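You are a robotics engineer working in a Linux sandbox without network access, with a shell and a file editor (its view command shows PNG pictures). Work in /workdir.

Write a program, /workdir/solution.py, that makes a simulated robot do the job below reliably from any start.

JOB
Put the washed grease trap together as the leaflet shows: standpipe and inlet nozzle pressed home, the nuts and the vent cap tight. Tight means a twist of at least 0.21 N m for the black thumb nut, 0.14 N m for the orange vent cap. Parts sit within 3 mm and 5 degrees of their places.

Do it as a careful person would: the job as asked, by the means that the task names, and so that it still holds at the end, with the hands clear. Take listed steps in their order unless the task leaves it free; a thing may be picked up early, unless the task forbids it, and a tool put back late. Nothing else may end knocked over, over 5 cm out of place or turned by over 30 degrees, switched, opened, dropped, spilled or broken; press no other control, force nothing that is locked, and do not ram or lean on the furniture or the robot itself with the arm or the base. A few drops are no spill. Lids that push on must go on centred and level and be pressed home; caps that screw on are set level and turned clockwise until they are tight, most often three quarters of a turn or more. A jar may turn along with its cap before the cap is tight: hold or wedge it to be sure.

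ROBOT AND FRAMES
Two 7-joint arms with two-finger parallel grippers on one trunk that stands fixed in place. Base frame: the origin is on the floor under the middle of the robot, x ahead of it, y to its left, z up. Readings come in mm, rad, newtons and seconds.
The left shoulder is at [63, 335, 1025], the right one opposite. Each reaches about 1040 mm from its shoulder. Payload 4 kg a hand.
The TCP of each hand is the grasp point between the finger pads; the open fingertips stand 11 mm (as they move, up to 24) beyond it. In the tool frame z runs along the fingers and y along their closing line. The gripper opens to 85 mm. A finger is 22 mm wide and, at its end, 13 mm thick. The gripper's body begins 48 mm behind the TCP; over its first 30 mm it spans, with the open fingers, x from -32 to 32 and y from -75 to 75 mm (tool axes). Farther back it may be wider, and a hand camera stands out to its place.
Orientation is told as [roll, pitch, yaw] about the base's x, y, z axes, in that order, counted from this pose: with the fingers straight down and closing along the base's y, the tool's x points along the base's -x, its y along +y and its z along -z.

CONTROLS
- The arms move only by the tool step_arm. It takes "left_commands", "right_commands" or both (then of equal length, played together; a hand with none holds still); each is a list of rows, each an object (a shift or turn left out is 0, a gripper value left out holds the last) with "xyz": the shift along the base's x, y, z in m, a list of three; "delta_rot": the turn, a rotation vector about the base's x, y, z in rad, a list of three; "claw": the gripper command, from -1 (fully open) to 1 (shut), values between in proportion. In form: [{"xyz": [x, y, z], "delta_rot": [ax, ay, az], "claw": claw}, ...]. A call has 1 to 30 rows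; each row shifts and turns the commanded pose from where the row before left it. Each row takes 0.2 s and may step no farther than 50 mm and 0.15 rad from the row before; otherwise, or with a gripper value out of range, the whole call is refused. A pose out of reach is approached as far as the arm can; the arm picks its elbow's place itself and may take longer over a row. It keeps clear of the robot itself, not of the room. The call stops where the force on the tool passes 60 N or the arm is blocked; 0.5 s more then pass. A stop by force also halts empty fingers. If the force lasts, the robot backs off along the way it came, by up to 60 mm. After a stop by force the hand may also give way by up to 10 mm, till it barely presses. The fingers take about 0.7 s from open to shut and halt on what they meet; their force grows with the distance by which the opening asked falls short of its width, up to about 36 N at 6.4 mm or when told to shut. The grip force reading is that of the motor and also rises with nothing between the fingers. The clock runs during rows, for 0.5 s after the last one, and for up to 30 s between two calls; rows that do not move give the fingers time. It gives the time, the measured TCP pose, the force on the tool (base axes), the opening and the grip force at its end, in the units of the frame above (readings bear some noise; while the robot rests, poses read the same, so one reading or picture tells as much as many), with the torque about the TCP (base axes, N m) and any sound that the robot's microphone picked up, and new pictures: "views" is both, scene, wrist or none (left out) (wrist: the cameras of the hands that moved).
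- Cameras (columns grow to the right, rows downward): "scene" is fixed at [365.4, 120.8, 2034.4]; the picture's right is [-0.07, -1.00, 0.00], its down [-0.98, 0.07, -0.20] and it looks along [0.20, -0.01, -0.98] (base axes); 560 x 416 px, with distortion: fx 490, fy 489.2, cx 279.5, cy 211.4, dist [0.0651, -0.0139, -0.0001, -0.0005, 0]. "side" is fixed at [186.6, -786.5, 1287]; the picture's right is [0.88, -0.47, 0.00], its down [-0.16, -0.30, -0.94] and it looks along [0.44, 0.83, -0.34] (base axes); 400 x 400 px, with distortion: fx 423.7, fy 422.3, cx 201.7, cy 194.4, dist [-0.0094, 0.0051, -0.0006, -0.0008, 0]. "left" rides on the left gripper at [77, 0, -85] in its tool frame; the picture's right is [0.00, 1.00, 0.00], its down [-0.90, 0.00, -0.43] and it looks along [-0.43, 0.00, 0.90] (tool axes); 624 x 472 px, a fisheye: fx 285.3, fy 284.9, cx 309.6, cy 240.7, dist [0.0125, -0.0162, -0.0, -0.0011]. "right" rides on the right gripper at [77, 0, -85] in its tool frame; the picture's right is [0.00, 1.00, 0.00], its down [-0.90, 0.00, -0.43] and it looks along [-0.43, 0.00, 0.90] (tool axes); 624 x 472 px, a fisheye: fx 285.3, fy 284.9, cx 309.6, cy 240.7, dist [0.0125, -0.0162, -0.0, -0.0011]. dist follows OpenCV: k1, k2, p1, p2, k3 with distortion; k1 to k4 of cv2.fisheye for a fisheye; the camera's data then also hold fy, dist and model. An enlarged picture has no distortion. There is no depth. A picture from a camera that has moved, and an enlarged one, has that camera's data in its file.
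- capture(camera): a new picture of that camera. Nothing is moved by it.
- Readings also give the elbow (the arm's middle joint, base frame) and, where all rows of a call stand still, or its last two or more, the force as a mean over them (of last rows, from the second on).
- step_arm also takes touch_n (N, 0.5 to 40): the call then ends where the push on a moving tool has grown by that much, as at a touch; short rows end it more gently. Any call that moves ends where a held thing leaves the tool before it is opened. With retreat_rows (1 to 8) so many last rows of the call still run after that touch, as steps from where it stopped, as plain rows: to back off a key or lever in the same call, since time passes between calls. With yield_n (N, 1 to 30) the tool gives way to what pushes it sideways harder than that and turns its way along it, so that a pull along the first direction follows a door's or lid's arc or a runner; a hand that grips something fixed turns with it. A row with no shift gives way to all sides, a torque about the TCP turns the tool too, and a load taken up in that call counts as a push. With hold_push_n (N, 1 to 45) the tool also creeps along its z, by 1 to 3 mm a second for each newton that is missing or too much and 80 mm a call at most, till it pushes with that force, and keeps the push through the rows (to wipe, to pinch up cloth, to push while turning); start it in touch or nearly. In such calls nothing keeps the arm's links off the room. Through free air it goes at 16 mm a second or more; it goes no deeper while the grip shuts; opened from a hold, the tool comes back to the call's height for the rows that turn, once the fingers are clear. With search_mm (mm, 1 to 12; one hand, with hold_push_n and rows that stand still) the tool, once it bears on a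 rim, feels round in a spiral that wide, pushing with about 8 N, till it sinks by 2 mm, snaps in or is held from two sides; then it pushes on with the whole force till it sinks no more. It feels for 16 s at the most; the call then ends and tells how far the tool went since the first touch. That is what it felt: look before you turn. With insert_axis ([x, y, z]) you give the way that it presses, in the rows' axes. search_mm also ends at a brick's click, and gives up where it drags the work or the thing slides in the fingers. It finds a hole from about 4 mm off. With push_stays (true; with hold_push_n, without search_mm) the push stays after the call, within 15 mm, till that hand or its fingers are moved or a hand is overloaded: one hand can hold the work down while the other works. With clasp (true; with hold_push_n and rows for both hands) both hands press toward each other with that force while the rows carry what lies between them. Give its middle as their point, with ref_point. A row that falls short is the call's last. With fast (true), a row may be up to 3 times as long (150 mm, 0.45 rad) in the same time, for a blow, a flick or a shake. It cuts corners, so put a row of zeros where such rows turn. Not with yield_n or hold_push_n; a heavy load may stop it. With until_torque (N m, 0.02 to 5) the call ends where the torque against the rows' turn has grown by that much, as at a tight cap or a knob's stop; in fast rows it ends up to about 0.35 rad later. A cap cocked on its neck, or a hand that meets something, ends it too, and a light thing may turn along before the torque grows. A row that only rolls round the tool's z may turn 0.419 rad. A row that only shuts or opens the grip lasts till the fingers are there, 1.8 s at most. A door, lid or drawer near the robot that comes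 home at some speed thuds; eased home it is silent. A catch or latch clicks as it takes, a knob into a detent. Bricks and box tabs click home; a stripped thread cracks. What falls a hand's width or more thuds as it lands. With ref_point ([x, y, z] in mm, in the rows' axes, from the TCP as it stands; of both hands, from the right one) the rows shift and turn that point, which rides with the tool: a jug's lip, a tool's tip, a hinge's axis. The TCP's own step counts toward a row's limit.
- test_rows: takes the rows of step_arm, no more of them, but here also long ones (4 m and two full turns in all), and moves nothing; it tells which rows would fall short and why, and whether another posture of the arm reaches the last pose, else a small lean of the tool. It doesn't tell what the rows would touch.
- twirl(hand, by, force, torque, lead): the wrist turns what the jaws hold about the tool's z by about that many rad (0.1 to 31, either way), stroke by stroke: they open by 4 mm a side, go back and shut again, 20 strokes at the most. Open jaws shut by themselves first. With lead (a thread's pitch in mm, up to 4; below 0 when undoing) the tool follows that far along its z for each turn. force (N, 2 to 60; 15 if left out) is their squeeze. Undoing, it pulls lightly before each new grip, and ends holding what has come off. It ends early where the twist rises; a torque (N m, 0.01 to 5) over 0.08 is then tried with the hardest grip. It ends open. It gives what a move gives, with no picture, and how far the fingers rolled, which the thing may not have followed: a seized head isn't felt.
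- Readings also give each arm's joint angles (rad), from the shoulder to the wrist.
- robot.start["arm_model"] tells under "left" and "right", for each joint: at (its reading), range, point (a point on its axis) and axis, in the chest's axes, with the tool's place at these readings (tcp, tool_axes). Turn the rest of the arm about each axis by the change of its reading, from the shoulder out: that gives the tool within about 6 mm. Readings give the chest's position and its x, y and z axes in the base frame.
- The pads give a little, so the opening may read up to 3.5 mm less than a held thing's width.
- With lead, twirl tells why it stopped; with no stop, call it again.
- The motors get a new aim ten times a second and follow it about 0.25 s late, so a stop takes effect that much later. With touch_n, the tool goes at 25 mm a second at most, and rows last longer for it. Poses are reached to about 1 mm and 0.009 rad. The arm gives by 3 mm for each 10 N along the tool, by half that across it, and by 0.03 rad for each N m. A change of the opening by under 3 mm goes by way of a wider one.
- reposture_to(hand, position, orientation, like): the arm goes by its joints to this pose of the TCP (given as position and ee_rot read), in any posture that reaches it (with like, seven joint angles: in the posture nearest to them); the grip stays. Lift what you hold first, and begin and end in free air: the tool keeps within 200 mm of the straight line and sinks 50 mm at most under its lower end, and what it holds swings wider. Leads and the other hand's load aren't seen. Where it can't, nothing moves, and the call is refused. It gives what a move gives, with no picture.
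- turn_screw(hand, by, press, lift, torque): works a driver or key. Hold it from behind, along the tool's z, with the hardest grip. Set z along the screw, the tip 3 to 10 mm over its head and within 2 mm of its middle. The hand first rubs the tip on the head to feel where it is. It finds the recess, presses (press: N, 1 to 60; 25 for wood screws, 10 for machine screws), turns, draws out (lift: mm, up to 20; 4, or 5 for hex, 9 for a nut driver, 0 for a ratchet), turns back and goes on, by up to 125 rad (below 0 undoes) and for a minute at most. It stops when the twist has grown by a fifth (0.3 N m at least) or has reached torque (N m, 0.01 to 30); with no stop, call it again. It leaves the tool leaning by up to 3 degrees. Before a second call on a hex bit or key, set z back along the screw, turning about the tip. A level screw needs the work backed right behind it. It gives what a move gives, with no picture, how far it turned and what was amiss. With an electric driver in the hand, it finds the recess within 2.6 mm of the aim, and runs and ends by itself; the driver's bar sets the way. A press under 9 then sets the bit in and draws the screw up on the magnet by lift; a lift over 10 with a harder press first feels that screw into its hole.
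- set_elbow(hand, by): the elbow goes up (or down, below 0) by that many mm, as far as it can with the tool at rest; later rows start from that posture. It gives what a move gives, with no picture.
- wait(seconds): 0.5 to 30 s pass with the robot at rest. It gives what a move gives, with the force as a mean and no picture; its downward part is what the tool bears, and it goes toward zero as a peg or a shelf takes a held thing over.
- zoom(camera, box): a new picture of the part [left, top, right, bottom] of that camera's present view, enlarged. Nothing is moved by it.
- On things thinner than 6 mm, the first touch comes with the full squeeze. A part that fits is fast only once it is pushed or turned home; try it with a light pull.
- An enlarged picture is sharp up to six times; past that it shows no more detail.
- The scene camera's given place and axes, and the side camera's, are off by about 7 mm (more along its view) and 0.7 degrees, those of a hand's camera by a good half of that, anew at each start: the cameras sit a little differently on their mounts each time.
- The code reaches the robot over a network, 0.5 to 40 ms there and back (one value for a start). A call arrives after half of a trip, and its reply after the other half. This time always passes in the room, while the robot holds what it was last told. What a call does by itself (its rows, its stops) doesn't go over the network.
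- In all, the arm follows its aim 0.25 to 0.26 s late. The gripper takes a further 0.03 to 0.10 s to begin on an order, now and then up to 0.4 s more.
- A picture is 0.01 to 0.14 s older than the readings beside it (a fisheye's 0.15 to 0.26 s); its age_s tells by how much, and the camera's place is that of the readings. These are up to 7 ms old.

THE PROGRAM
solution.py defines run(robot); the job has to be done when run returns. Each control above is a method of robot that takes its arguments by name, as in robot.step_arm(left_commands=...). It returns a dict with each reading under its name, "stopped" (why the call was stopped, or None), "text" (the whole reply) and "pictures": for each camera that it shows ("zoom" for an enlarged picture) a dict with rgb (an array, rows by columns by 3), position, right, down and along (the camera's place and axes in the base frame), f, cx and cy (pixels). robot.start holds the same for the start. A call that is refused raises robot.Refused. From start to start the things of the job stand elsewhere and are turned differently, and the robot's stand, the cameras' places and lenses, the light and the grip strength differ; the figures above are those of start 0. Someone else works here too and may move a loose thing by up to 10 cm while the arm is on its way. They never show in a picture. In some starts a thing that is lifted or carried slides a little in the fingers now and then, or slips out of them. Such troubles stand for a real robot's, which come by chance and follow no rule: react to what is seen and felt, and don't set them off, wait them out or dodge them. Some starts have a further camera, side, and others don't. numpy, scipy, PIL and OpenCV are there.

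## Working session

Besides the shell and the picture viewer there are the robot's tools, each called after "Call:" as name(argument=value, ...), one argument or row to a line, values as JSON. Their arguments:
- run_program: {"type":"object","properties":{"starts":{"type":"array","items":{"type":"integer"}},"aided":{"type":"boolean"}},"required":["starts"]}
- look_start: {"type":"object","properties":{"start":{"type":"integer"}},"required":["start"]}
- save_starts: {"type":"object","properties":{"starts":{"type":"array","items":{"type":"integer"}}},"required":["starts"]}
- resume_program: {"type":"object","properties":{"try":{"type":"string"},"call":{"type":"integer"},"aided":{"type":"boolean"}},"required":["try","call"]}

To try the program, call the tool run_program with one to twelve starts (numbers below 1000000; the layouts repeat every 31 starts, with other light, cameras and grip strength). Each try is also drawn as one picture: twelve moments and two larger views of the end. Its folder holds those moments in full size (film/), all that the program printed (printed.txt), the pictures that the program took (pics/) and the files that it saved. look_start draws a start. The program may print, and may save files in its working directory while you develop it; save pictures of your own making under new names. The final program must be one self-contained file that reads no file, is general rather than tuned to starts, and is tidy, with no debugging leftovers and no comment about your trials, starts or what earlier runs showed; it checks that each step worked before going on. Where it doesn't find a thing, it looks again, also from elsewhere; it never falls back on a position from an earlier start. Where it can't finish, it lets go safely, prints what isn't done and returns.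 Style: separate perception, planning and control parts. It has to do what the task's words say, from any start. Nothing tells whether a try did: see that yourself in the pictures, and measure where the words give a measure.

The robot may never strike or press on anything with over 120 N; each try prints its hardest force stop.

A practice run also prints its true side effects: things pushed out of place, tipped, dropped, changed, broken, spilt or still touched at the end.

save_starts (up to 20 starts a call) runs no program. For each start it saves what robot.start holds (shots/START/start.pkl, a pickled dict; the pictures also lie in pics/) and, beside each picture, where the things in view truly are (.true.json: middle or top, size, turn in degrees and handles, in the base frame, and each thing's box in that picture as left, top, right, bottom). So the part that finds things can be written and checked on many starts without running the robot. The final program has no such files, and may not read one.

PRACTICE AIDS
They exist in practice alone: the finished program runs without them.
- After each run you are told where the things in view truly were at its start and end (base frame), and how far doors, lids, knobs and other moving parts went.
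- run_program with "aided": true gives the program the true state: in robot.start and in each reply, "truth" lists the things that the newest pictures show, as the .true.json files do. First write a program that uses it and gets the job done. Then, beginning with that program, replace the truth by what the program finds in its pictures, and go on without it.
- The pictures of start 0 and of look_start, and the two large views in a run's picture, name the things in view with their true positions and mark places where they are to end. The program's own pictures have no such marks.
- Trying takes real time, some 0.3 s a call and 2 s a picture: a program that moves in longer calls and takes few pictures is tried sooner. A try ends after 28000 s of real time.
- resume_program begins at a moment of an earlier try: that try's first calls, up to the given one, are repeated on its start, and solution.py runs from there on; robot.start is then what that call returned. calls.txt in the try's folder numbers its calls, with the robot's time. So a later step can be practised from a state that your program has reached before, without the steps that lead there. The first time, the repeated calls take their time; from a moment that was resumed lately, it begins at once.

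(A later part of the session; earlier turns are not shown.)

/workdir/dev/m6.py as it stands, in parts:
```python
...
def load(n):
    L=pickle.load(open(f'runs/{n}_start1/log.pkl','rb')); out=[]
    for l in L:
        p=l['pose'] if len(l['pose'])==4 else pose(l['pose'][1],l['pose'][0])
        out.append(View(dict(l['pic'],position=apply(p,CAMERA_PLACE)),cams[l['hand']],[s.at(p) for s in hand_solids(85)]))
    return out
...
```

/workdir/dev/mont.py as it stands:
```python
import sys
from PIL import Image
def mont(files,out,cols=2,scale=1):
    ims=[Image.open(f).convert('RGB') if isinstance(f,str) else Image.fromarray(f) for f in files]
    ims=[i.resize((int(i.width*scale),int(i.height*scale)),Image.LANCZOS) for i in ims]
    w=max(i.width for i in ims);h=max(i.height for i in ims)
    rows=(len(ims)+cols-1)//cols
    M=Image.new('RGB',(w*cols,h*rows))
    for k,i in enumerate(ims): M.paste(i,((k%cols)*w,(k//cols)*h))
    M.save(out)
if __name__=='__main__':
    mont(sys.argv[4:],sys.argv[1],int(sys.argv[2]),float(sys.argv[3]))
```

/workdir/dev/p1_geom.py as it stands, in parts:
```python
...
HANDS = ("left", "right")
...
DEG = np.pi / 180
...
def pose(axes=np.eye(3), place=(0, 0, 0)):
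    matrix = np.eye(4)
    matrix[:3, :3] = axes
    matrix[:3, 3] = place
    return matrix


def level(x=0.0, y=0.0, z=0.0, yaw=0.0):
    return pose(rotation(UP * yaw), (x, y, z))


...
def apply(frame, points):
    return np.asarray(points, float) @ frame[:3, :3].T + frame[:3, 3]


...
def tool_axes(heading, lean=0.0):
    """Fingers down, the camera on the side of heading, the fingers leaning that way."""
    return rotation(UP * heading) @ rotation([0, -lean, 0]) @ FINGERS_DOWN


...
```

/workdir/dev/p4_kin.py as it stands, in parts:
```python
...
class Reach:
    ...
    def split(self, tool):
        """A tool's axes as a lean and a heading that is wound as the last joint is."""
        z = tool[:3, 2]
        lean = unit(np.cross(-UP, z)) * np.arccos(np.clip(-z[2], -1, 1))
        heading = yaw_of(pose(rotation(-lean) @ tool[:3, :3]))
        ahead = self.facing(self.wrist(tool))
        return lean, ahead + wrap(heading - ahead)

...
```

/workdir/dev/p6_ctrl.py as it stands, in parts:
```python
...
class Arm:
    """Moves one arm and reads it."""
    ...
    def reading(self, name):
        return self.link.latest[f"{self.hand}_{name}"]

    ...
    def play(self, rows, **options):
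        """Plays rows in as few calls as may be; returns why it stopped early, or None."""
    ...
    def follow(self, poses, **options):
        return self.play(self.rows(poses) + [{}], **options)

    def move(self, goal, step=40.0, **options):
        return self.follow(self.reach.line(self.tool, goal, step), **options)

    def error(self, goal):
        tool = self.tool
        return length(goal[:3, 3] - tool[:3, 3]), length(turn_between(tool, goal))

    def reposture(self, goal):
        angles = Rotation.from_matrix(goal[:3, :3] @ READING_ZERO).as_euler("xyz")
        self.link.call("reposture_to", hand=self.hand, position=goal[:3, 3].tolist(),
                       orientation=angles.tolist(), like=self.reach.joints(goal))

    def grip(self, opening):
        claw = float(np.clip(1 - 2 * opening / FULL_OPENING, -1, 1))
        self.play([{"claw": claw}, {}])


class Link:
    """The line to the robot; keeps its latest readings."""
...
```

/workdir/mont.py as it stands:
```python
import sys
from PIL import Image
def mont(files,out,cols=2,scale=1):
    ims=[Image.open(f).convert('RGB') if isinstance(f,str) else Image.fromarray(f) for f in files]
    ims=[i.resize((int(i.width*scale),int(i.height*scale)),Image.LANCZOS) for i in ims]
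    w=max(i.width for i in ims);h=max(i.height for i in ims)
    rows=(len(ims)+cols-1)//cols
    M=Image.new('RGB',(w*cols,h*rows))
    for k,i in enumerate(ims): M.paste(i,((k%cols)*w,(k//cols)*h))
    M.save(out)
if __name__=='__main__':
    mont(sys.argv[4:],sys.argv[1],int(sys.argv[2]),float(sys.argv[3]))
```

```bash
cd /workdir; cat dev/p4_kin.py dev/p6_ctrl.py dev/build.sh dev/tools.py dev/x1.py dev/x2.py
```

```text
# ---------------------------------------------------------------------------
# Planning: what an arm reaches, and by which way
# ---------------------------------------------------------------------------

CAMERA_PLACE = np.array([77.0, 0.0, -85.0])
CAMERA_LOOK = unit([-0.43, 0.0, 0.9028])


class Reach:
    """One arm as two links and a wrist, with its elbow up."""

    def __init__(self, start, hand):
        model = start["arm_model"][hand]
        points = np.array(model["point"]) + start["chest position"]
        tcp = np.array(model["tcp"]) + start["chest position"]
        self.model = model
        self.chest = np.array(start["chest position"])
        self.shoulder = points[1]
        self.upper = length(points[3] - points[1])
        self.fore = length(points[5] - points[3])
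        self.hand_length = length(tcp - points[5])
        self.side = 1 if hand == "left" else -1

    def wrist(self, tool):
        return tool[:3, 3] - self.hand_length * tool[:3, 2]

    def elbow(self, tool):
        span = self.wrist(tool) - self.shoulder
        far = min(length(span), self.upper + self.fore - 0.01)
        along = (far ** 2 + self.upper ** 2 - self.fore ** 2) / (2 * far)
        way = unit(span)
        lift = np.sqrt(max(self.upper ** 2 - along ** 2, 0.0))
        return self.shoulder + along * way + lift * unit(UP - way[2] * way)

    def angles(self, tool):
        """The arm's stretch, the bend of its wrist and the roll of its last joint."""
        wrist = self.wrist(tool)
        forearm = unit(wrist - self.elbow(tool))
        z, y = tool[:3, 2], tool[:3, 1]
        hinge = unit(np.cross(z, forearm))
        bend = np.arccos(np.clip(forearm @ z, -1, 1))
        if np.cross(wrist - self.shoulder, UP) @ hinge < 0:
            bend = -bend
        roll = np.arctan2(np.cross(hinge, y) @ z, hinge @ y)
        return length(wrist - self.shoulder), float(bend), float(roll)

    def slack(self, tool):
        """Room to the nearest limit, in mm or the like; below zero is out of reach."""
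        stretch, bend, roll = self.angles(tool)
        return min(self.upper + self.fore - 9 - stretch, stretch - 330,
                   200 * (1.98 - bend), 200 * (bend - 0.35), 100 * (2.45 - abs(roll)))

    def facing(self, point):
        return bearing(np.asarray(point)[:2] - self.shoulder[:2])

    def joints(self, tool):
        """Joint angles near those that reach the pose with the elbow up."""
        stretch, bend, roll = self.angles(tool)
        upper = self.elbow(tool) - self.shoulder
        cosine = (stretch ** 2 - self.upper ** 2 - self.fore ** 2) / (2 * self.upper * self.fore)
        swing = self.facing(self.wrist(tool))
        pitch = np.arctan2(upper[:2] @ [np.cos(swing), np.sin(swing)], upper[2])
        return [-self.side * swing, float(pitch), 0.0, float(np.arccos(np.clip(cosine, -1, 1))),
                0.0, bend, self.side * roll]

    def drawn_in(self, tool):
        """The pose, moved level toward the shoulder as far as it takes to reach it."""
        for _ in range(60):
            stretch, bend, _ = self.angles(tool)
            if stretch < self.upper + self.fore - 10 and bend < 1.97:
                break
            inward = (self.shoulder - self.wrist(tool)) * [1, 1, 0]
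            tool = shifted(tool, 4 * unit(inward))
        return tool

    def split(self, tool):
        """A tool's axes as a lean and a heading that is wound as the last joint is."""
        z = tool[:3, 2]
        lean = unit(np.cross(-UP, z)) * np.arccos(np.clip(-z[2], -1, 1))
        heading = yaw_of(pose(rotation(-lean) @ tool[:3, :3]))
        ahead = self.facing(self.wrist(tool))
        return lean, ahead + wrap(heading - ahead)

    def line(self, a, b, step=40.0, turn=0.12):
        """Poses from a to b on a straight line, turning the way the last joint allows."""
        (lean_a, heading_a), (lean_b, heading_b) = self.split(a), self.split(b)
        shift = b[:3, 3] - a[:3, 3]
        swing = abs(heading_b - heading_a) + length(lean_b - lean_a)
        count = int(max(1, np.ceil(length(shift) / step), np.ceil(swing / turn)))
        return [pose(rotation(lean_a + s * (lean_b - lean_a))
                     @ tool_axes(heading_a + s * (heading_b - heading_a)), a[:3, 3] + s * shift)
                for s in np.arange(1, count + 1) / count]


def view_pose(target, distance, heading, lean, roll=0.0):
    """The tool pose whose camera looks at a point from a distance."""
    axes = tool_axes(heading, lean) @ rotation(UP * roll)
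    return pose(axes, target - axes @ (CAMERA_PLACE + distance * CAMERA_LOOK))


# ---------------------------------------------------------------------------
# Control
# ---------------------------------------------------------------------------

FULL_OPENING = 85.0
ROWS_PER_CALL = 30


class Arm:
    """Moves one arm and reads it."""

    def __init__(self, link, hand):
        self.link = link
        self.hand = hand
        self.reach = Reach(link.robot.start, hand)

    def reading(self, name):
        return self.link.latest[f"{self.hand}_{name}"]

    @property
    def tool(self):
        axes = Rotation.from_euler("xyz", self.reading("ee_rot")).as_matrix() @ READING_ZERO
        return pose(axes, self.reading("position"))

    @property
    def opening(self):
        return self.reading("gripper_width")

    @property
    def force(self):
        return np.array(self.reading("ft_force"))

    def play(self, rows, **options):
        """Plays rows in as few calls as may be; returns why it stopped early, or None."""
        for first in range(0, len(rows), ROWS_PER_CALL):
            commands = {f"{self.hand}_commands": rows[first:first + ROWS_PER_CALL]}
            reply = self.link.call("step_arm", **commands, **options)
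            if reply["stopped"]:
                return reply["stopped"]
        return None

    def rows(self, poses):
        rows, last = [], self.tool
        for goal in poses:
            shift, turn = goal[:3, 3] - last[:3, 3], turn_between(last, goal)
            count = int(max(1, np.ceil(length(shift) / 49), np.ceil(length(turn) / 0.148)))
            rows += [{"xyz": (shift / count / 1000).tolist(),
                      "delta_rot": (turn / count).tolist()}] * count
            last = goal
        return rows

    def follow(self, poses, **options):
        return self.play(self.rows(poses) + [{}], **options)

    def move(self, goal, step=40.0, **options):
        return self.follow(self.reach.line(self.tool, goal, step), **options)

    def error(self, goal):
        tool = self.tool
        return length(goal[:3, 3] - tool[:3, 3]), length(turn_between(tool, goal))

    def reposture(self, goal):
        angles = Rotation.from_matrix(goal[:3, :3] @ READING_ZERO).as_euler("xyz")
        self.link.call("reposture_to", hand=self.hand, position=goal[:3, 3].tolist(),
                       orientation=angles.tolist(), like=self.reach.joints(goal))

    def grip(self, opening):
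        claw = float(np.clip(1 - 2 * opening / FULL_OPENING, -1, 1))
        self.play([{"claw": claw}, {}])


class Link:
    """The line to the robot; keeps its latest readings."""

    def __init__(self, robot):
        self.robot = robot
        self.latest = robot.start

    def call(self, control, **arguments):
        reply = getattr(self.robot, control)(**arguments)
        if "left_position" in reply:
            self.latest = reply
        return reply


#!/bin/bash
cd /workdir; cat dev/p[0-9]*.py "$@" > solution.py; python3 -m py_compile solution.py
import sys,pickle,json,glob,time; sys.path[:0]=['/workdir','/workdir/dev']
import types,numpy as np,cv2,mont
S=types.ModuleType('S'); sys.modules['S']=S
exec(compile(''.join(open(f).read() for f in sorted(glob.glob('/workdir/dev/p[0-9]*.py'))),'S','exec'),S.__dict__)
from S import *
np.set_printoptions(suppress=True,linewidth=170,precision=2)
def draw(view,items,crop=True,size=460,screens=False):
    im=view.data['rgb']; pts=[]
    for k,f in items:
        l=outline(view,k,f); pts.append(view.project(apply(f,l.points)))
    P=np.vstack(pts) if pts else np.zeros((0,2))
    if crop and len(P):
        c=(P.min(0)+P.max(0))/2; r=np.ptp(P,axis=0).max()/2*1.25+8
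    else: c=np.array(im.shape[1::-1])/2; r=max(im.shape[:2])/2
    s=size/2/r; M=np.array([[s,0,size/2-s*c[0]],[0,s,size/2-s*c[1]]])
    o=cv2.warpAffine(im,M,(size,size),flags=cv2.INTER_CUBIC)
    for p in P: cv2.circle(o,tuple(np.round(M@[*p,1]).astype(int).tolist()),1,(255,0,255),-1)
    if screens:
        for b in view.screens:
            q=view.project(b.corners()); 
            if np.abs(q).max()<3000: cv2.polylines(o,[cv2.convexHull((np.c_[q,np.ones(len(q))]@M.T).astype(np.int32))],True,(0,255,255))
    return o
def desc(f):
    F=f.frame if hasattr(f,'support') else f
    return f"{F[:3,3]} yaw {yaw_of(F)/DEG:.2f} tilt {tilt_of(F)/DEG:.2f}"+(f" sup {f.support:.2f} n {f.count}" if hasattr(f,'support') else '')
import pickle,time
def show(tag,*a): print(tag,*[np.round(x,1) if isinstance(x,(np.ndarray,float)) else x for x in a])
def run(robot):
    link=Link(robot); A={h:Arm(link,h) for h in HANDS}; log=[]
    def st(a,goal):
        t=a.tool
        print(a.hand,link.latest['time_s'],np.round(t[:3,3]-goal[:3,3],1),np.round(turn_between(goal,t)/DEG,1),'q',np.round(a.reading('joint angles'),2),'pred',np.round(a.reach.joints(t),2),'elb',np.round(a.reading('elbow')-a.reach.elbow(t)),'slack',round(a.reach.slack(goal)))
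    def view(h,tag,target,dist,heading,tilt,spin=0,box=[125,55,495,425]):
        a=A[h]; g=view_pose(np.array(target,float),dist,heading*DEG,tilt*DEG,spin*DEG)
        if a.reach.slack(g)<-20: print('skip',tag,a.reach.angles(g)); return
        a.move(g); link.call('wait',seconds=.5); st(a,g)
        r=robot.zoom(camera=h,box=box)
        log.append(dict(tag=tag,hand=h,pic=r['pictures']['zoom'],pose=a.tool))
    for h,y in(('left',450),('right',-400)):
        g=pose(tool_axes(0,10*DEG),(400,y,1150)); A[h].reposture(g); st(A[h],g)
    T=[599,16,965]
    for hd,ti,sp,d in [(0,20,0,270),(30,35,0,300),(30,15,70,260),(30,15,-70,260),(30,8,-120,240),(30,8,110,240)]:
        view('right','tank',T,d,hd,ti,sp)
    for hd,ti,sp,d in [(0,25,0,250),(90,45,0,290),(-50,40,0,260),(0,0,0,230)]:
        view('right','baffles',[582,-238,920],d,hd,ti,sp,[156,85,468,397])
    for hd,ti,sp,d in [(0,25,0,240),(50,45,0,240),(-30,45,0,260)]:
        view('right','basket',[732,-280,890],d,hd,ti,sp,[200,130,420,350])
    A['right'].move(pose(tool_axes(0,20*DEG),(520,-400,1030)))
    for hd,ti,sp,d in [(0,25,0,220),(0,-20,0,220)]:
        view('right','nozzle',[558,-338,870],d,hd,ti,sp,[250,180,370,300])
    for hd,ti,sp,d in [(0,25,0,220),(0,-20,0,220)]:
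        view('right','bell',[654,-513,866],d,hd,ti,sp,[250,180,370,300])
    pickle.dump(log,open('log.pkl','wb'))
```

View /workdir/start0/pics/000_scene.png

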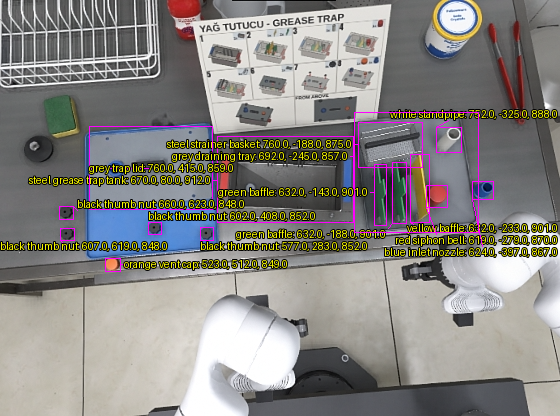

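```bash
cd /workdir; python3 - <<'E'
import json,glob,pickle
s=pickle.load(open('shots/1/start.pkl','rb'))
print(s.keys())
print({k:{kk:(vv if kk!='rgb' else vv.shape) for kk,vv in v.items()} for k,v in s['pictures'].items()}['scene'])
t=json.load(open('shots/1/pics/000_scene.true.json'))
print(json.dumps(t)[:3500])
E
python3 mont.py v/all.png 4 0.8 $(for i in 0 1 2 3 4 5 6 7 8 9 10 11; do echo shots/$i/pics/000_scene.png; done); ls runs; ls shots/1/pics
```

```text
dict_keys(['stopped', 'text', 'time_s', 'left_position', 'left_ee_rot', 'left_ft_force', 'left_torque', 'left_gripper_width', 'left_grasp_force', 'left_joint angles', 'left_elbow', 'right_position', 'right_ee_rot', 'right_ft_force', 'right_torque', 'right_gripper_width', 'right_grasp_force', 'right_joint angles', 'right_elbow', 'chest position', 'chest axes', 'pictures', 'arm_model'])
{'position': array([ 258.7,   84.2, 2082.1]), 'right': array([-0.1095, -0.994 ,  0.    ]), 'down': array([-0.964 ,  0.1062, -0.2439]), 'along': array([ 0.2424, -0.0267, -0.9698]), 'f': 478.4, 'cx': 279.5, 'cy': 211.4, 'fy': 477.6, 'dist': array([ 0.0651, -0.0139, -0.0001, -0.0005,  0.    ]), 'model': 'radial', 'age_s': 0.08, 'rgb': (416, 560, 3)}
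{"time_s": 0.0, "things": [{"name": "steel grease trap tank", "centre": [599.0, 16.0, 912.0], "size": [300.0, 190.0, 144.0], "yaw": -93.0, "tilt": 0, "foot_top_z": [840.0, 984.0], "box": [229, 148, 357, 230]}, {"name": "green baffle", "centre": [582.0, -193.0, 901.0], "size": [4.0, 138.0, 115.0], "yaw": -90.0, "tilt": 2, "foot_top_z": [844.0, 959.0], "box": [366, 165, 379, 223]}, {"name": "yellow baffle", "centre": [582.0, -283.0, 901.0], "size": [4.0, 138.0, 115.0], "yaw": -90.0, "tilt": 3, "foot_top_z": [844.0, 959.0], "box": [399, 155, 420, 219]}, {"name": "green baffle", "centre": [582.0, -238.0, 901.0], "size": [4.0, 138.0, 115.0], "yaw": -90.0, "tilt": 2, "foot_top_z": [844.0, 959.0], "box": [383, 163, 397, 221]}, {"name": "red siphon bell", "centre": [654.0, -513.0, 866.0], "size": [44.0, 44.0, 52.0], "yaw": 173.0, "tilt": 0, "foot_top_z": [840.0, 892.0], "box": [474, 145, 498, 168]}, {"name": "steel strainer basket", "centre": [732.0, -250.0, 875.0], "size": [78.0, 135.0, 63.0], "yaw": 0.0, "tilt": 0, "foot_top_z": [844.0, 907.0], "box": [354, 122, 412, 160]}, {"name": "grey trap lid", "centre": [710.0, 365.0, 859.0], "size": [300.0, 190.0, 31.0], "yaw": -90.0, "tilt": 0, "foot_top_z": [844.0, 875.0], "box": [99, 137, 216, 215]}, {"name": "white standpipe", "centre": [741.0, -361.0, 888.0], "size": [32.0, 32.0, 88.0], "yaw": -61.0, "tilt": 0, "foot_top_z": [844.0, 932.0], "box": [415, 117, 436, 142]}, {"name": "black thumb nut", "centre": [511.0, 297.0, 852.0], "size": [30.0, 30.0, 17.0], "yaw": 102.0, "tilt": 0, "foot_top_z": [844.0, 861.0], "box": [181, 238, 189, 249]}, {"name": "black thumb nut", "centre": [540.0, 354.0, 852.0], "size": [30.0, 30.0, 17.0], "yaw": -108.0, "tilt": 0, "foot_top_z": [844.0, 861.0], "box": [157, 230, 170, 242]}, {"name": "black thumb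 nut", "centre": [566.0, 476.0, 852.0], "size": [30.0, 30.0, 17.0], "yaw": 24.0, "tilt": 0, "foot_top_z": [844.0, 861.0], "box": [109, 225, 122, 237]}, {"name": "black thumb nut", "centre": [615.0, 605.0, 848.0], "size": [30.0, 30.0, 17.0], "yaw": 87.0, "tilt": 0, "foot_top_z": [840.0, 857.0], "box": [58, 213, 72, 225]}, {"name": "blue inlet nozzle", "centre": [558.0, -338.0, 871.0], "size": [40.0, 40.0, 55.0], "yaw": 77.0, "tilt": 0, "foot_top_z": [844.0, 898.0], "box": [419, 190, 437, 207]}, {"name": "orange vent cap", "centre": [550.0, 587.0, 849.0], "size": [30.0, 30.0, 19.0], "yaw": -168.0, "tilt": 0, "foot_top_z": [840.0, 859.0], "box": [65, 237, 80, 250]}]}
002_start0
003_start10
004_start1
005_start1
006_start1
000_left.json
000_left.png
000_left.true.json
000_right.json
000_right.png
000_right.true.json
000_scene.json
000_scene.png
000_scene.true.json
000_side.json
000_side.png
000_side.true.json
```

View /workdir/v/all.png

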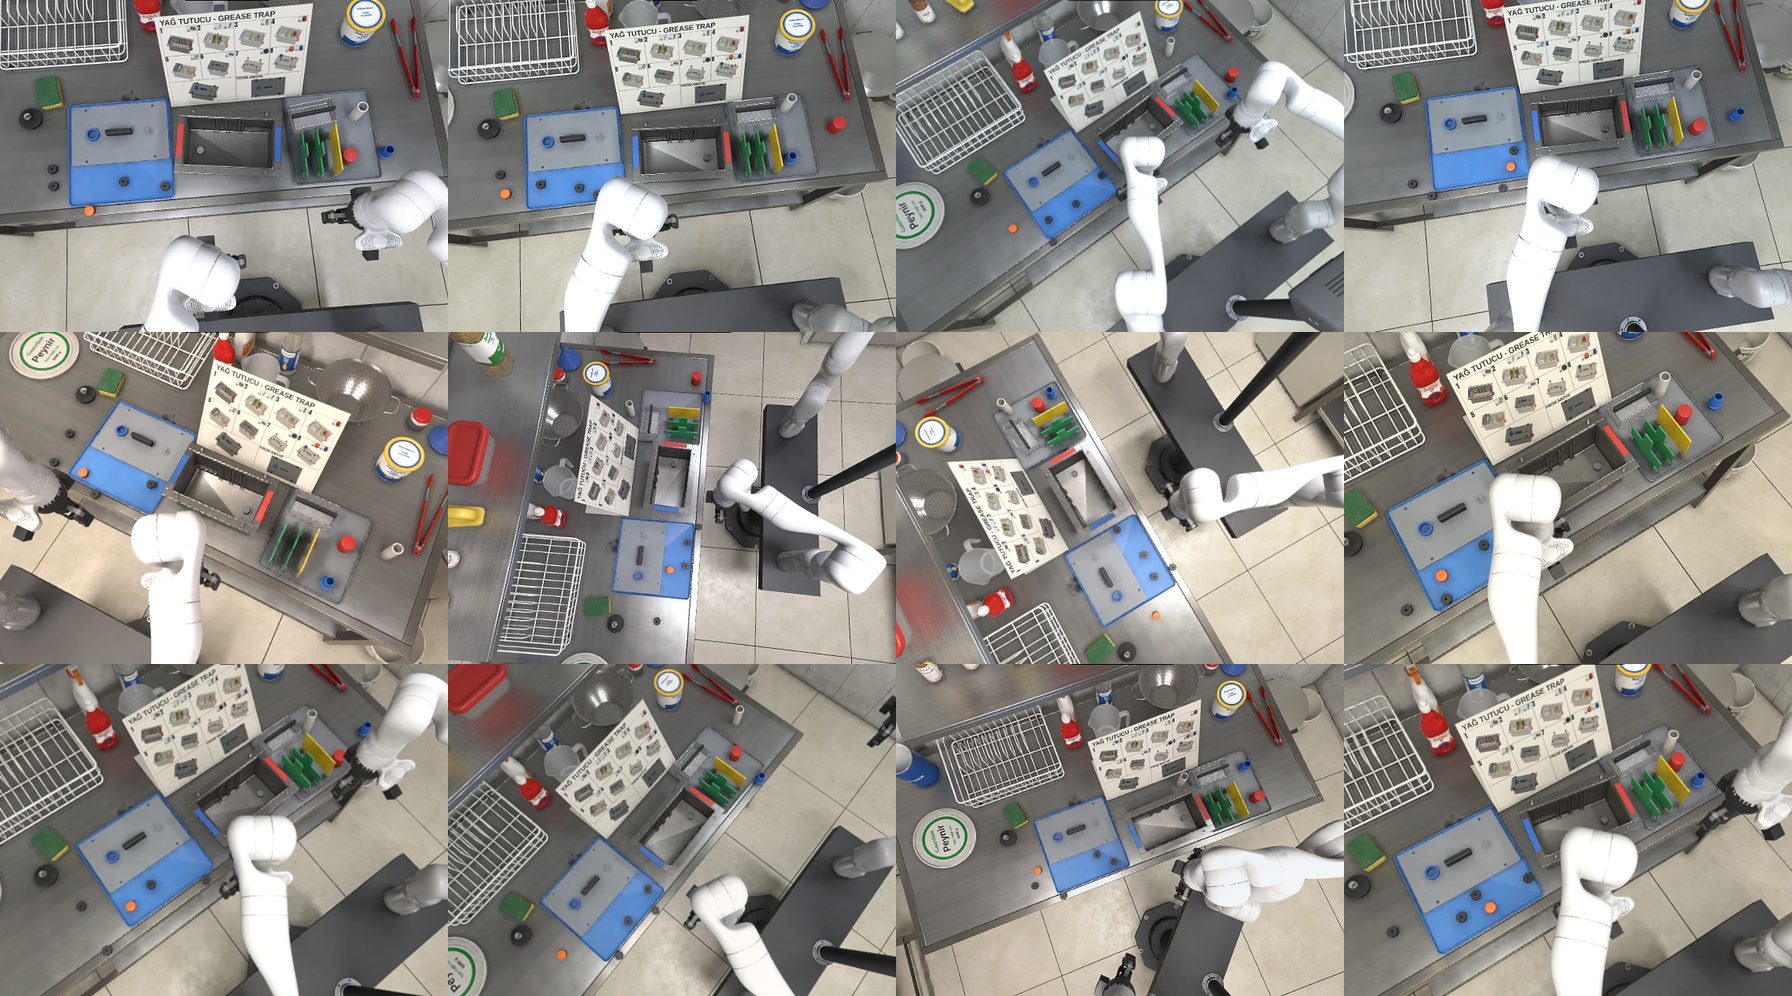

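```bash
cd /workdir; python3 - <<'E'
import json,glob,pickle,numpy as np
for s in range(20):
    th={}
    for f in glob.glob(f'shots/{s}/pics/*.true.json'):
        for t in json.load(open(f))['things']:
            th[(t['name'],tuple(t['centre']))]=t
    st=pickle.load(open(f'shots/{s}/start.pkl','rb'))
    short={'steel grease trap tank':'T','green baffle':'g','yellow baffle':'y','red siphon bell':'bell','steel strainer basket':'bsk','grey trap lid':'lid','white standpipe':'pipe','black thumb nut':'n','blue inlet nozzle':'noz','orange vent cap':'cap','grey draining tray':'tray'}
    out=[]
    for (n,c),t in sorted(th.items()):
        k=short.get(n,n)
        out.append(f"{k}({c[0]:.0f},{c[1]:.0f}"+(f",{t['yaw']:.0f}" if k in('T','lid','bsk','y') else '')+')')
    print(s,list(st['pictures']),st['chest position'],' '.join(out))
E
```

```text
0 ['scene', 'right', 'left', 'side'] [-0.1, 0.0, 1025.0] n(577,283) n(602,408) n(607,619) n(660,623) noz(624,-397) g(632,-188) g(632,-143) tray(692,-245) lid(760,415,-90) cap(523,512) bell(619,-279) T(670,80,83) bsk(760,-188,7) pipe(752,-325) y(632,-233,-90)
1 ['scene', 'right', 'left', 'side'] [0.0, 0.1, 1024.8] n(511,297) n(540,354) n(566,476) n(615,605) noz(558,-338) g(582,-238) g(582,-193) lid(710,365,-90) cap(550,587) bell(654,-513) T(599,16,-93) bsk(732,-250,0) pipe(741,-361) y(582,-283,-90)
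2 ['scene', 'right', 'left', 'side'] [-0.2, 0.0, 1024.7] n(524,413) n(592,265) n(602,381) n(627,124) blue draining tray(702,265) noz(595,-506) g(632,-338) g(632,-293) lid(760,265,-90) cap(652,503) bell(661,-562) T(667,-72,-86) bsk(782,-350,0) pipe(912,-432) y(632,-383,-90)
3 ['scene', 'right', 'left', 'side'] [0.0, 0.1, 1024.7] n(464,351) n(475,580) n(524,638) n(584,299) noz(586,-458) g(582,-188) g(582,-143) lid(710,415,-90) cap(530,316) bell(563,-318) T(615,71,-92) bsk(732,-200,0) pipe(722,-330) y(582,-233,-90)
4 ['scene', 'right', 'left', 'side'] [-0.0, 0.1, 1024.8] n(472,303) n(508,485) n(582,158) n(622,500) noz(540,-470) g(582,-338) g(582,-293) lid(710,265,-90) cap(518,376) bell(672,-478) T(638,-72,-89) bsk(732,-350,0) pipe(706,-602) y(582,-383,-90)
5 ['scene', 'right', 'left', 'side'] [0.1, -0.0, 1024.8] n(474,220) n(516,292) n(516,390) n(615,617) blue draining tray(652,365) noz(482,-401) g(582,-238) g(582,-193) lid(710,365,-90) cap(581,412) bell(539,-493) T(611,34,-92) bsk(732,-250,0) pipe(831,-299) y(582,-283,-90)
6 ['scene', 'right', 'left', 'side'] [0.2, 0.0, 1024.9] n(471,411) n(542,315) n(550,405) n(584,180) blue draining tray(652,315) noz(539,-429) g(582,-288) g(582,-243) lid(710,315,-90) cap(619,533) bell(606,-411) T(618,-12,-89) bsk(725,-330,4) pipe(722,-458) y(582,-333,-90)
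7 ['scene', 'right', 'left', 'side'] [0.0, -0.1, 1024.8] n(474,227) n(507,384) n(537,482) n(584,234) blue draining tray(652,265) noz(609,-572) g(582,-338) g(582,-293) lid(710,265,-90) cap(568,367) bell(622,-460) T(618,-69,-89) bsk(732,-350,0) pipe(731,-458) y(582,-383,-90)
8 ['scene', 'right', 'left', 'side'] [-0.2, 0.3, 1024.7] n(473,156) n(477,508) n(562,301) n(633,503) noz(573,-608) g(582,-338) g(582,-293) tray(642,-395) lid(710,265,-90) cap(542,385) bell(542,-453) T(599,-77,-87) bsk(732,-350,0) pipe(707,-461) y(582,-383,-90)
9 ['scene', 'right', 'left', 'side'] [0.0, -0.0, 1024.8] n(523,285) n(523,479) n(573,374) n(592,245) noz(532,-361) g(632,-238) g(632,-193) lid(760,365,-90) cap(677,597) bell(668,-384) T(644,17,-89) bsk(782,-250,0) pipe(759,-516) y(632,-283,-90)
10 ['scene', 'right', 'left', 'side'] [-0.0, -0.1, 1024.9] n(527,-293) n(603,-291) n(656,-85) n(780,-74) noz(191,-885) g(208,-686) g(240,-654) lid(725,-350,-135) cap(797,-135) bell(96,-781) T(394,-515,-133) bsk(306,-800,-45) pipe(407,-720) y(176,-718,-135)
11 ['scene', 'right', 'left', 'side'] [0.1, -0.2, 1024.5] n(552,332) n(555,124) n(587,272) n(613,503) blue draining tray(652,265) noz(554,-477) g(582,-338) g(582,-293) tray(642,-395) lid(710,265,-90) cap(534,253) bell(640,-459) T(605,-74,-98) bsk(732,-350,0) pipe(702,-475) y(582,-383,-90)
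12 ['scene', 'right', 'left', 'side'] [-0.0, -0.2, 1024.9] n(474,467) n(542,355) n(573,442) n(665,623) noz(517,-331) g(582,-188) g(582,-143) tray(642,-245) lid(710,415,-90) cap(510,595) bell(584,-448) T(638,77,-93) bsk(732,-200,0) pipe(749,-312) y(582,-233,-90)
13 ['scene', 'right', 'left', 'side'] [0.0, -0.2, 1025.0] n(521,190) n(521,318) n(521,512) n(598,515) noz(541,-498) g(582,-338) g(582,-293) lid(710,265,-90) cap(472,124) bell(632,-603) T(593,-80,-87) bsk(732,-350,0) pipe(717,-499) y(582,-383,-90)
14 ['scene', 'right', 'left', 'side'] [-0.1, 0.0, 1024.7] n(-54,934) n(112,803) n(148,753) n(182,630) noz(785,355) g(548,416) g(580,384) lid(244,902,-45) cap(19,967) bell(658,267) T(415,574,-42) bsk(694,482,45) pipe(823,403) y(612,353,-45)
15 ['scene', 'right', 'left', 'side'] [-0.0, -0.1, 1024.6] n(472,355) n(553,227) n(559,334) n(571,411) blue draining tray(652,315) noz(480,-414) g(582,-288) g(582,-243) tray(642,-345) lid(710,315,-90) cap(496,521) bell(650,-454) T(575,-30,-90) bsk(732,-300,0) pipe(714,-418) y(582,-333,-90)
16 ['scene', 'right', 'left', 'side'] [-0.2, -0.0, 1024.7] n(574,338) n(628,274) n(628,522) n(676,670) noz(571,-362) g(632,-188) g(632,-143) lid(760,415,-90) cap(592,655) bell(656,-343) T(644,70,-90) bsk(774,-272,-161) pipe(778,-87) y(632,-233,-90)
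17 ['scene', 'right', 'left', 'side'] [-0.1, -0.0, 1024.7] n(472,404) n(544,228) n(576,449) n(584,179) noz(562,-435) g(582,-288) g(582,-243) lid(710,315,-90) cap(534,370) bell(629,-528) T(587,-24,-92) bsk(732,-300,0) pipe(702,-425) y(582,-333,-90)
18 ['scene', 'right', 'left', 'side'] [-0.1, -0.1, 1024.8] n(472,438) n(508,230) n(560,427) n(581,246) noz(516,-354) g(582,-238) g(582,-193) lid(710,365,-90) cap(562,364) bell(647,-390) T(576,30,-89) bsk(732,-250,0) pipe(867,-397) y(582,-283,-90)
19 ['scene', 'right', 'left', 'side'] [0.1, -0.1, 1024.8] n(472,262) n(505,556) n(558,300) n(572,248) noz(613,-472) g(582,-238) g(582,-193) tray(642,-295) lid(710,365,-90) cap(584,478) bell(567,-359) T(579,16,-94) bsk(732,-250,0) pipe(715,-398) y(582,-283,-90)
```

```bash
cd /workdir; cat > dev/xh.py <<'E'
import pickle,time
class X:
    def __init__(s,robot):
        s.robot=robot; s.link=Link(robot); s.A={h:Arm(s.link,h) for h in HANDS}
    def say(s,a,tag,stop=None):
        t=a.tool
        print(f"{s.link.latest['time_s']:.0f} {tag}: p",np.round(t[:3,3],1),'F',np.round(a.force,1),'T',np.round(a.reading('torque'),3),'w',a.opening,'g',a.reading('grasp_force'),'|',stop or '', s.extra())
    def extra(s):
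        t=s.link.latest.get('text','')
        return ' '.join(l for l in t.split('\n') if l and not l.startswith(('time_s','left_','right_','chest','truth')))[:400]
    def truth(s,cam='scene',word=''):
        r=s.robot.capture(camera=cam)
        for t in r['truth']:
            if word in t['name']: print('   ',t['name'],t['centre'],t['yaw'],t['tilt'],t.get('foot_top_z'))
    def go(s,a,p,hd=0,lean=0,**o):
        g=pose(tool_axes(hd*DEG,lean*DEG),p); st=a.move(g,**o)
        if not st and not o:
            for _ in range(3):
                if a.error(g)[0]<0.4: break
                a.follow([g])
        return st
E
cat > dev/x3.py <<'E'
def run(robot):
    x=X(robot); R=x.A['right']; L=x.A['left']
    for h,y in(('left',500),('right',-400)):
        x.A[h].reposture(pose(tool_axes(0,10*DEG),(400,y,1150)))
    T=level(575,-30,840,-90*DEG)
    for y0,slot in((-243,-34),(-333,4),(-288,42)):
        R.grip(20)
        x.go(R,(582,y0,1020)); x.say(R,'hover')
        st=x.go(R,(582,y0,959-25+23),touch_n=8); x.say(R,'down',st)
        R.grip(0); x.say(R,'grip')
        st=x.go(R,(582,y0,1140),step=25); x.say(R,'lift',st)
        p=apply(T,[slot,0,0])
        x.go(R,(p[0],p[1],1140)); x.go(R,(p[0],p[1],1090)); x.say(R,'over'); x.truth('right','baffle')
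        st=x.go(R,(p[0],p[1],950),touch_n=10); x.say(R,'in',st)
        R.grip(18); x.go(R,(p[0],p[1],1100)); x.truth('right','baffle')
    # pipe
    R.grip(55); x.go(R,(700,-418,1050),90,0)
    x.go(R,(714,-418,1000),0,10); x.say(R,'hover'); x.truth('right','pipe')
E
sed -i 's/^def run/def run/' dev/x3.py; dev/build.sh dev/xh.py dev/x3.py
```

```text
(no output)
```

Call:
run_program(
  starts=[15],
  aided=true,
)

```text
start 15: the program ran to its end; ended at 128 s after 82 calls; force stops 0; side effects: none; picture: runs/007_start15/film.png
truly, at the start (base frame, mm): steel grease trap tank middle [575.0, -30.0, 912.0], turned -90.0 degrees; green baffle middle [582.0, -243.0, 901.0], turned -90.0 degrees; yellow baffle middle [582.0, -333.0, 901.0], turned -90.0 degrees; green baffle middle [582.0, -288.0, 901.0], turned -90.0 degrees; red siphon bell middle [650.0, -454.0, 870.0], turned -95.0 degrees; steel strainer basket middle [732.0, -300.0, 875.0], turned 0.0 degrees; grey trap lid middle [710.0, 315.0, 859.0], turned -90.0 degrees; white standpipe middle [714.0, -418.0, 888.0], turned 160.0 degrees; black thumb nut middle [553.0, 227.0, 852.0], turned 86.0 degrees; black thumb nut middle [472.0, 355.0, 848.0], turned -142.0 degrees; black thumb nut middle [559.0, 334.0, 852.0], turned 49.0 degrees; black thumb nut middle [571.0, 411.0, 852.0], turned -71.0 degrees; blue inlet nozzle middle [480.0, -414.0, 867.0], turned 72.0 degrees; orange vent cap middle [496.0, 521.0, 849.0], turned 43.0 degrees; blue draining tray middle [652.0, 315.0, 846.0], turned -90.0 degrees; grey draining tray middle [642.0, -345.0, 857.0], turned -90.0 degrees
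truly, at the end (base frame, mm): steel grease trap tank middle [575.0, -30.0, 912.0], turned -90.0 degrees; green baffle middle [574.0, 3.0, 904.0], turned -90.0 degrees; yellow baffle middle [575.0, -34.0, 904.0], turned -90.0 degrees; green baffle middle [576.0, -72.0, 904.0], turned -90.0 degrees; red siphon bell middle [650.0, -453.0, 870.0], turned -95.0 degrees; steel strainer basket middle [732.0, -300.0, 875.0], turned 0.0 degrees; grey trap lid middle [710.0, 315.0, 859.0], turned -90.0 degrees; white standpipe middle [714.0, -418.0, 888.0], turned 160.0 degrees; black thumb nut middle [553.0, 227.0, 852.0], turned 86.0 degrees; black thumb nut middle [472.0, 355.0, 848.0], turned -142.0 degrees; black thumb nut middle [559.0, 334.0, 852.0], turned 49.0 degrees; black thumb nut middle [571.0, 411.0, 852.0], turned -71.0 degrees; blue inlet nozzle middle [480.0, -414.0, 867.0], turned 72.0 degrees; orange vent cap middle [496.0, 521.0, 849.0], turned 43.0 degrees; grey draining tray middle [642.0, -345.0, 857.0], turned -90.0 degrees; lid middle [990.0, -470.0, 946.0], turned -90.0 degrees
[574.4 -34.1 960. ] F [-0.3 -0.5 -0.1] T [-0.04 -0.03 -0.07] w 3.8 g 20.8 | stopped in row 5 (right hand): the force on the tool changed by as much as was asked; the commanded pose now lies on the row's line, as far along as the tool got right joints allow a turn about the tool's z of: [2.793, -4.014] stopped in row 5 (right hand): the force on the tool changed by as much as was asked; the commanded pose now lies on the row's line, as far along as the tool got
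    green baffle [574.0, 3.0, 904.0] -90.0 0 [847.0, 962.0]
    yellow baffle [575.0, -34.0, 904.0] -90.0 0 [847.0, 962.0]
    green baffle [582.0, -288.0, 901.0] -90.0 2 [844.0, 959.0]
89 hover: p [ 581.6 -287.5 1020.4] F [-0.7  0.4 -1. ] T [ 0.01 -0.05  0.02] w 19.9 g 0.1 |  right joints allow a turn about the tool's z of: [3.665, -3.84]
92 down: p [ 581.5 -288.2  957.9] F [ 0.  -1.2  0.3] T [-0.02  0.    0.02] w 19.9 g 0.1 |  right joints allow a turn about the tool's z of: [3.665, -3.84]
93 grip: p [ 581.5 -288.5  958. ] F [-0.1 -0.8  0.2] T [-0.07 -0.03 -0.03] w 4.3 g 20.5 |  right joints allow a turn about the tool's z of: [3.665, -3.84]
95 lift: p [ 584.4 -286.2 1138.7] F [ 0.3 -0.3 -0.6] T [-0.02 -0.01  0.01] w 4.3 g 20.6 |  right joints allow a turn about the tool's z of: [3.316, -3.316]
102 over: p [ 574.7  -72.4 1089.9] F [ 0.4  0.5 -1.3] T [-0.02 -0.03 -0.01] w 4.3 g 20.4 |  right joints allow a turn about the tool's z of: [2.793, -3.84]
    green baffle [574.0, 3.0, 904.0] -90.0 0 [847.0, 962.0]
    yellow baffle [575.0, -34.0, 904.0] -90.0 0 [847.0, 962.0]
    green baffle [575.0, -72.0, 1034.0] -90.0 0 [976.0, 1091.0]
108 in: p [576.1 -71.2 961.1] F [-0.9  0.1 -0.8] T [ 0.02  0.   -0.03] w 4.3 g 20.1 | stopped in row 5 (right hand): the force on the tool changed by as much as was asked; the commanded pose now lies on the row's line, as far along as the tool got right joints allow a turn about the tool's z of: [2.967, -4.014] stopped in row 5 (right hand): the force on the tool changed by as much as was asked; the commanded pose now lies on the row's line, as far along as the tool got
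    green baffle [574.0, 3.0, 904.0] -90.0 0 [847.0, 962.0]
    yellow baffle [575.0, -34.0, 904.0] -90.0 0 [847.0, 962.0]
    green baffle [576.0, -72.0, 904.0] -90.0 0 [847.0, 962.0]
128 hover: p [ 714.2 -417.8  999.5] F [-0.2 -0.6 -0.2] T [ 0.03 -0.02  0.03] w 54.7 g 0.0 |  right joints allow a turn about the tool's z of: [3.491, -3.142]
    white standpipe [714.0, -418.0, 888.0] 160.0 0 [844.0, 932.0]
```

```bash
cd /workdir; cut -c1-200 runs/007_start15/printed.txt | head -24; tail -3 runs/007_start15/calls.txt
python3 - <<'E'
import re
s=open('/workdir/dev/xh.py').read()
s=s.replace("('time_s','left_','right_','chest','truth')","('time_s','left_','right_','chest','truth','left joints','right joints','stopped in')").replace("stop or ''","(stop or '')[:90]")
open('/workdir/dev/xh.py','w').write(s)
E
cat > dev/x3.py <<'E'
def run(robot):
    x=X(robot); R=x.A['right']; L=x.A['left']
    T=level(575,-30,840,-90*DEG)
    R.grip(50)
    x.go(R,(714,-418,1000),0,0)
    st=x.go(R,(714,-418,932-28+20),touch_n=8); x.say(R,'down',st)
    R.grip(0); x.say(R,'grip')
    x.go(R,(714,-418,1110),step=25); x.truth('right','pipe')
    p=apply(T,[87,0,0])
    x.go(R,(p[0],p[1],1110)); x.go(R,(p[0],p[1],1110),80,0); x.go(R,(p[0],p[1],1060),90,0); x.say(R,'over'); x.truth('right','pipe')
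    robot.zoom(camera='right',box=[156,85,468,397])
    x.go(R,(p[0],p[1],970),90,0); x.say(R,'low'); 
    st=x.go(R,(p[0],p[1],915),90,0,touch_n=5); x.say(R,'in',st); x.truth('right','pipe')
    for f in (5,10,15,20,30,40):
        st=R.play([{}]*6,hold_push_n=f); x.say(R,f'push {f}',st)
    x.truth('right','pipe')
    robot.zoom(camera='right',box=[156,85,468,397])
    R.grip(42); x.go(R,(p[0],p[1],1100),90,0); x.truth('right','pipe')
    robot.zoom(camera='right',box=[156,85,468,397])
E
dev/build.sh dev/xh.py dev/x3.py
```

```text
20 hover: p [ 581.8 -242.5 1019.7] F [-0.1  0.2 -0.3] T [-0.02  0.   -0.01] w 20.0 g 0.1 |  right joints allow a turn about the tool's z of: [3.142, -3.84]
24 down: p [ 582.1 -242.9  956.5] F [0.7 0.1 0.1] T [0. 0. 0.] w 20.0 g 0.1 |  right joints allow a turn about the tool's z of: [3.665, -3.84]
25 grip: p [ 582.2 -243.4  956.6] F [ 0.1 -1.7  1. ] T [-0.11  0.   -0.02] w 4.1 g 20.2 |  right joints allow a turn about the tool's z of: [3.665, -3.84]
27 lift: p [ 581.4 -241.5 1140.4] F [-0.1  0.  -0.2] T [ 0.05 -0.01 -0.01] w 4.1 g 20.3 |  right joints allow a turn about the tool's z of: [2.967, -3.491]
36 over: p [ 575.     4.8 1089. ] F [-0.3 -0.5 -0.1] T [ 0.    0.01 -0.03] w 4.1 g 20.3 |  right joints allow a turn about the tool's z of: [2.618, -3.665]
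    green baffle [575.0, 5.0, 1034.0] -90.0 0 [976.0, 1092.0]
    yellow baffle [582.0, -333.0, 901.0] -90.0 3 [844.0, 959.0]
    green baffle [582.0, -288.0, 901.0] -90.0 2 [844.0, 959.0]
42 in: p [574.6   4.1 959.6] F [ 0.5 -0.2  0. ] T [ 0.   -0.07 -0.02] w 4.1 g 20.5 | stopped in row 5 (right hand): the force on the tool changed by as much as was asked; the commanded pose now lies o
    green baffle [574.0, 3.0, 904.0] -90.0 0 [847.0, 962.0]
    yellow baffle [582.0, -333.0, 901.0] -90.0 3 [844.0, 959.0]
    green baffle [582.0, -288.0, 901.0] -90.0 2 [844.0, 959.0]
54 hover: p [ 581.1 -332.2 1020.2] F [ 0.6 -0.9  0.4] T [0. 0. 0.] w 19.5 g 0.2 |  right joints allow a turn about the tool's z of: [3.665, -3.665]
57 down: p [ 581.8 -334.5  957. ] F [-0.2  0.3 -0.3] T [-0.03 -0.02  0.  ] w 19.5 g 0.1 |  right joints allow a turn about the tool's z of: [3.84, -3.84]
59 grip: p [ 581.8 -334.5  957.1] F [0.6 1.  0.2] T [-0.05 -0.02  0.03] w 3.8 g 20.0 |  right joints allow a turn about the tool's z of: [3.84, -3.84]
61 lift: p [ 582.1 -333.2 1141.7] F [ 0.6  0.1 -0.5] T [0.01 0.   0.02] w 3.8 g 20.1 |  right joints allow a turn about the tool's z of: [3.316, -3.316]
70 over: p [ 575.2  -34.2 1090.2] F [ 0.2  1.1 -0.5] T [-0.03  0.03  0.01] w 3.8 g 20.1 |  right joints allow a turn about the tool's z of: [2.618, -3.84]
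    green baffle [574.0, 3.0, 904.0] -90.0 0 [847.0, 962.0]
    yellow baffle [575.0, -34.0, 1035.0] -90.0 0 [977.0, 1093.0]
    green baffle [582.0, -288.0, 901.0] -90.0 2 [844.0, 959.0]
77 in: p [574.4 -34.1 960. ] F [-0.3 -0.5 -0.1] T [-0.04 -0.03 -0.07] w 3.8 g 20.8 | stopped in row 5 (right hand): the force on the tool changed by as much as was asked; the commanded pose now lies o
    green baffle [574.0, 3.0, 904.0] -90.0 0 [847.0, 962.0]
    yellow baffle [575.0, -34.0, 904.0] -90.0 0 [847.0, 962.0]
    green baffle [582.0, -288.0, 901.0] -90.0 2 [844.0, 959.0]
80 126.7 s step_arm
81 127.6 s step_arm
82 127.6 s capture
```

Call:
resume_program(
  try="007_start15",
  call=82,
  aided=true,
)

```text
start 15: the program ran to its end; ended at 178 s after 44 calls; force stops 0; side effects: none; picture: runs/008_start15/film.png
truly, at the start (base frame, mm): steel grease trap tank middle [575.0, -30.0, 912.0], turned -90.0 degrees; green baffle middle [582.0, -243.0, 901.0], turned -90.0 degrees; yellow baffle middle [582.0, -333.0, 901.0], turned -90.0 degrees; green baffle middle [582.0, -288.0, 901.0], turned -90.0 degrees; red siphon bell middle [650.0, -454.0, 870.0], turned -95.0 degrees; steel strainer basket middle [732.0, -300.0, 875.0], turned 0.0 degrees; grey trap lid middle [710.0, 315.0, 859.0], turned -90.0 degrees; white standpipe middle [714.0, -418.0, 888.0], turned 160.0 degrees; black thumb nut middle [553.0, 227.0, 852.0], turned 86.0 degrees; black thumb nut middle [472.0, 355.0, 848.0], turned -142.0 degrees; black thumb nut middle [559.0, 334.0, 852.0], turned 49.0 degrees; black thumb nut middle [571.0, 411.0, 852.0], turned -71.0 degrees; blue inlet nozzle middle [480.0, -414.0, 867.0], turned 72.0 degrees; orange vent cap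 middle [496.0, 521.0, 849.0], turned 43.0 degrees; blue draining tray middle [652.0, 315.0, 846.0], turned -90.0 degrees; grey draining tray middle [642.0, -345.0, 857.0], turned -90.0 degrees
truly, at the end (base frame, mm): steel grease trap tank middle [575.0, -30.0, 912.0], turned -90.0 degrees; green baffle middle [574.0, 3.0, 904.0], turned -90.0 degrees; yellow baffle middle [575.0, -34.0, 904.0], turned -90.0 degrees; green baffle middle [576.0, -72.0, 904.0], turned -90.0 degrees; red siphon bell middle [650.0, -453.0, 870.0], turned -95.0 degrees; steel strainer basket middle [732.0, -300.0, 875.0], turned 0.0 degrees; grey trap lid middle [710.0, 315.0, 859.0], turned -90.0 degrees; white standpipe middle [575.0, -118.0, 891.0], turned -106.0 degrees; black thumb nut middle [553.0, 227.0, 852.0], turned 86.0 degrees; black thumb nut middle [472.0, 355.0, 848.0], turned -142.0 degrees; black thumb nut middle [559.0, 334.0, 852.0], turned 49.0 degrees; black thumb nut middle [571.0, 411.0, 852.0], turned -71.0 degrees; blue inlet nozzle middle [480.0, -414.0, 867.0], turned 72.0 degrees; orange vent cap middle [496.0, 521.0, 849.0], turned 43.0 degrees; grey draining tray middle [642.0, -345.0, 857.0], turned -90.0 degrees; grease trap leaflet middle [883.0, -60.0, 973.0], turned -90.0 degrees
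137 down: p [ 713.7 -419.5  925.3] F [-0.3  0.1  0.2] T [0.   0.03 0.01] w 49.9 g 0.0 |  
138 grip: p [ 713.7 -419.5  925.4] F [-0.3 -0.7  0.8] T [-0.01  0.    0.  ] w 31.4 g 23.9 |  
    white standpipe [713.0, -417.0, 1003.0] 161.0 1 [959.0, 1047.0]
155 over: p [ 574.7 -116.4 1060.2] F [-0.3  0.1 -0.5] T [ 0.    0.02 -0.04] w 31.4 g 23.1 |  
    white standpipe [575.0, -117.0, 1023.0] -109.0 0 [979.0, 1067.0]
159 low: p [ 574.2 -116.9  969.7] F [-0.8 -0.1  0. ] T [ 0.01  0.   -0.03] w 31.4 g 24.1 |  
161 in: p [ 575.2 -117.2  928. ] F [-1.  -2.5  0.4] T [ 0.04 -0.02 -0.03] w 31.4 g 23.9 | stopped in row 2 (right hand): the force on the tool changed by as much as was asked; the  heard: snap
    white standpipe [575.0, -117.0, 891.0] -109.0 1 [847.0, 935.0]
163 push 5: p [ 575.3 -117.1  928. ] F [-4.2 -3.6  4.8] T [ 0.   -0.05 -0.05] w 31.4 g 23.4 |  
165 push 10: p [ 575.2 -117.5  927.9] F [-4.6 -5.6 10. ] T [-0.1   0.1   0.02] w 31.4 g 24.1 |  
167 push 15: p [ 575.2 -117.5  927.9] F [-5.7 -5.6 15. ] T [-0.13  0.2  -0.02] w 31.4 g 23.9 |  
168 push 20: p [ 575.1 -117.5  927.6] F [-7.2 -7.3 19.9] T [-0.12  0.25 -0.08] w 31.4 g 23.8 |  
170 push 30: p [ 575.  -113.9  906.3] F [-8.1 -1.9 22.5] T [-0.06  0.24 -0.08] w 30.7 g 23.7 |  
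172 push 40: p [ 575.2 -113.6  901.7] F [-11.8  -5.2  36.7] T [ 0.01  0.15 -0.11] w 32.7 g 22.6 |  
    white standpipe [575.0, -118.0, 891.0] -106.0 0 [847.0, 935.0]
    white standpipe [575.0, -118.0, 891.0] -106.0 0 [847.0, 935.0]
```

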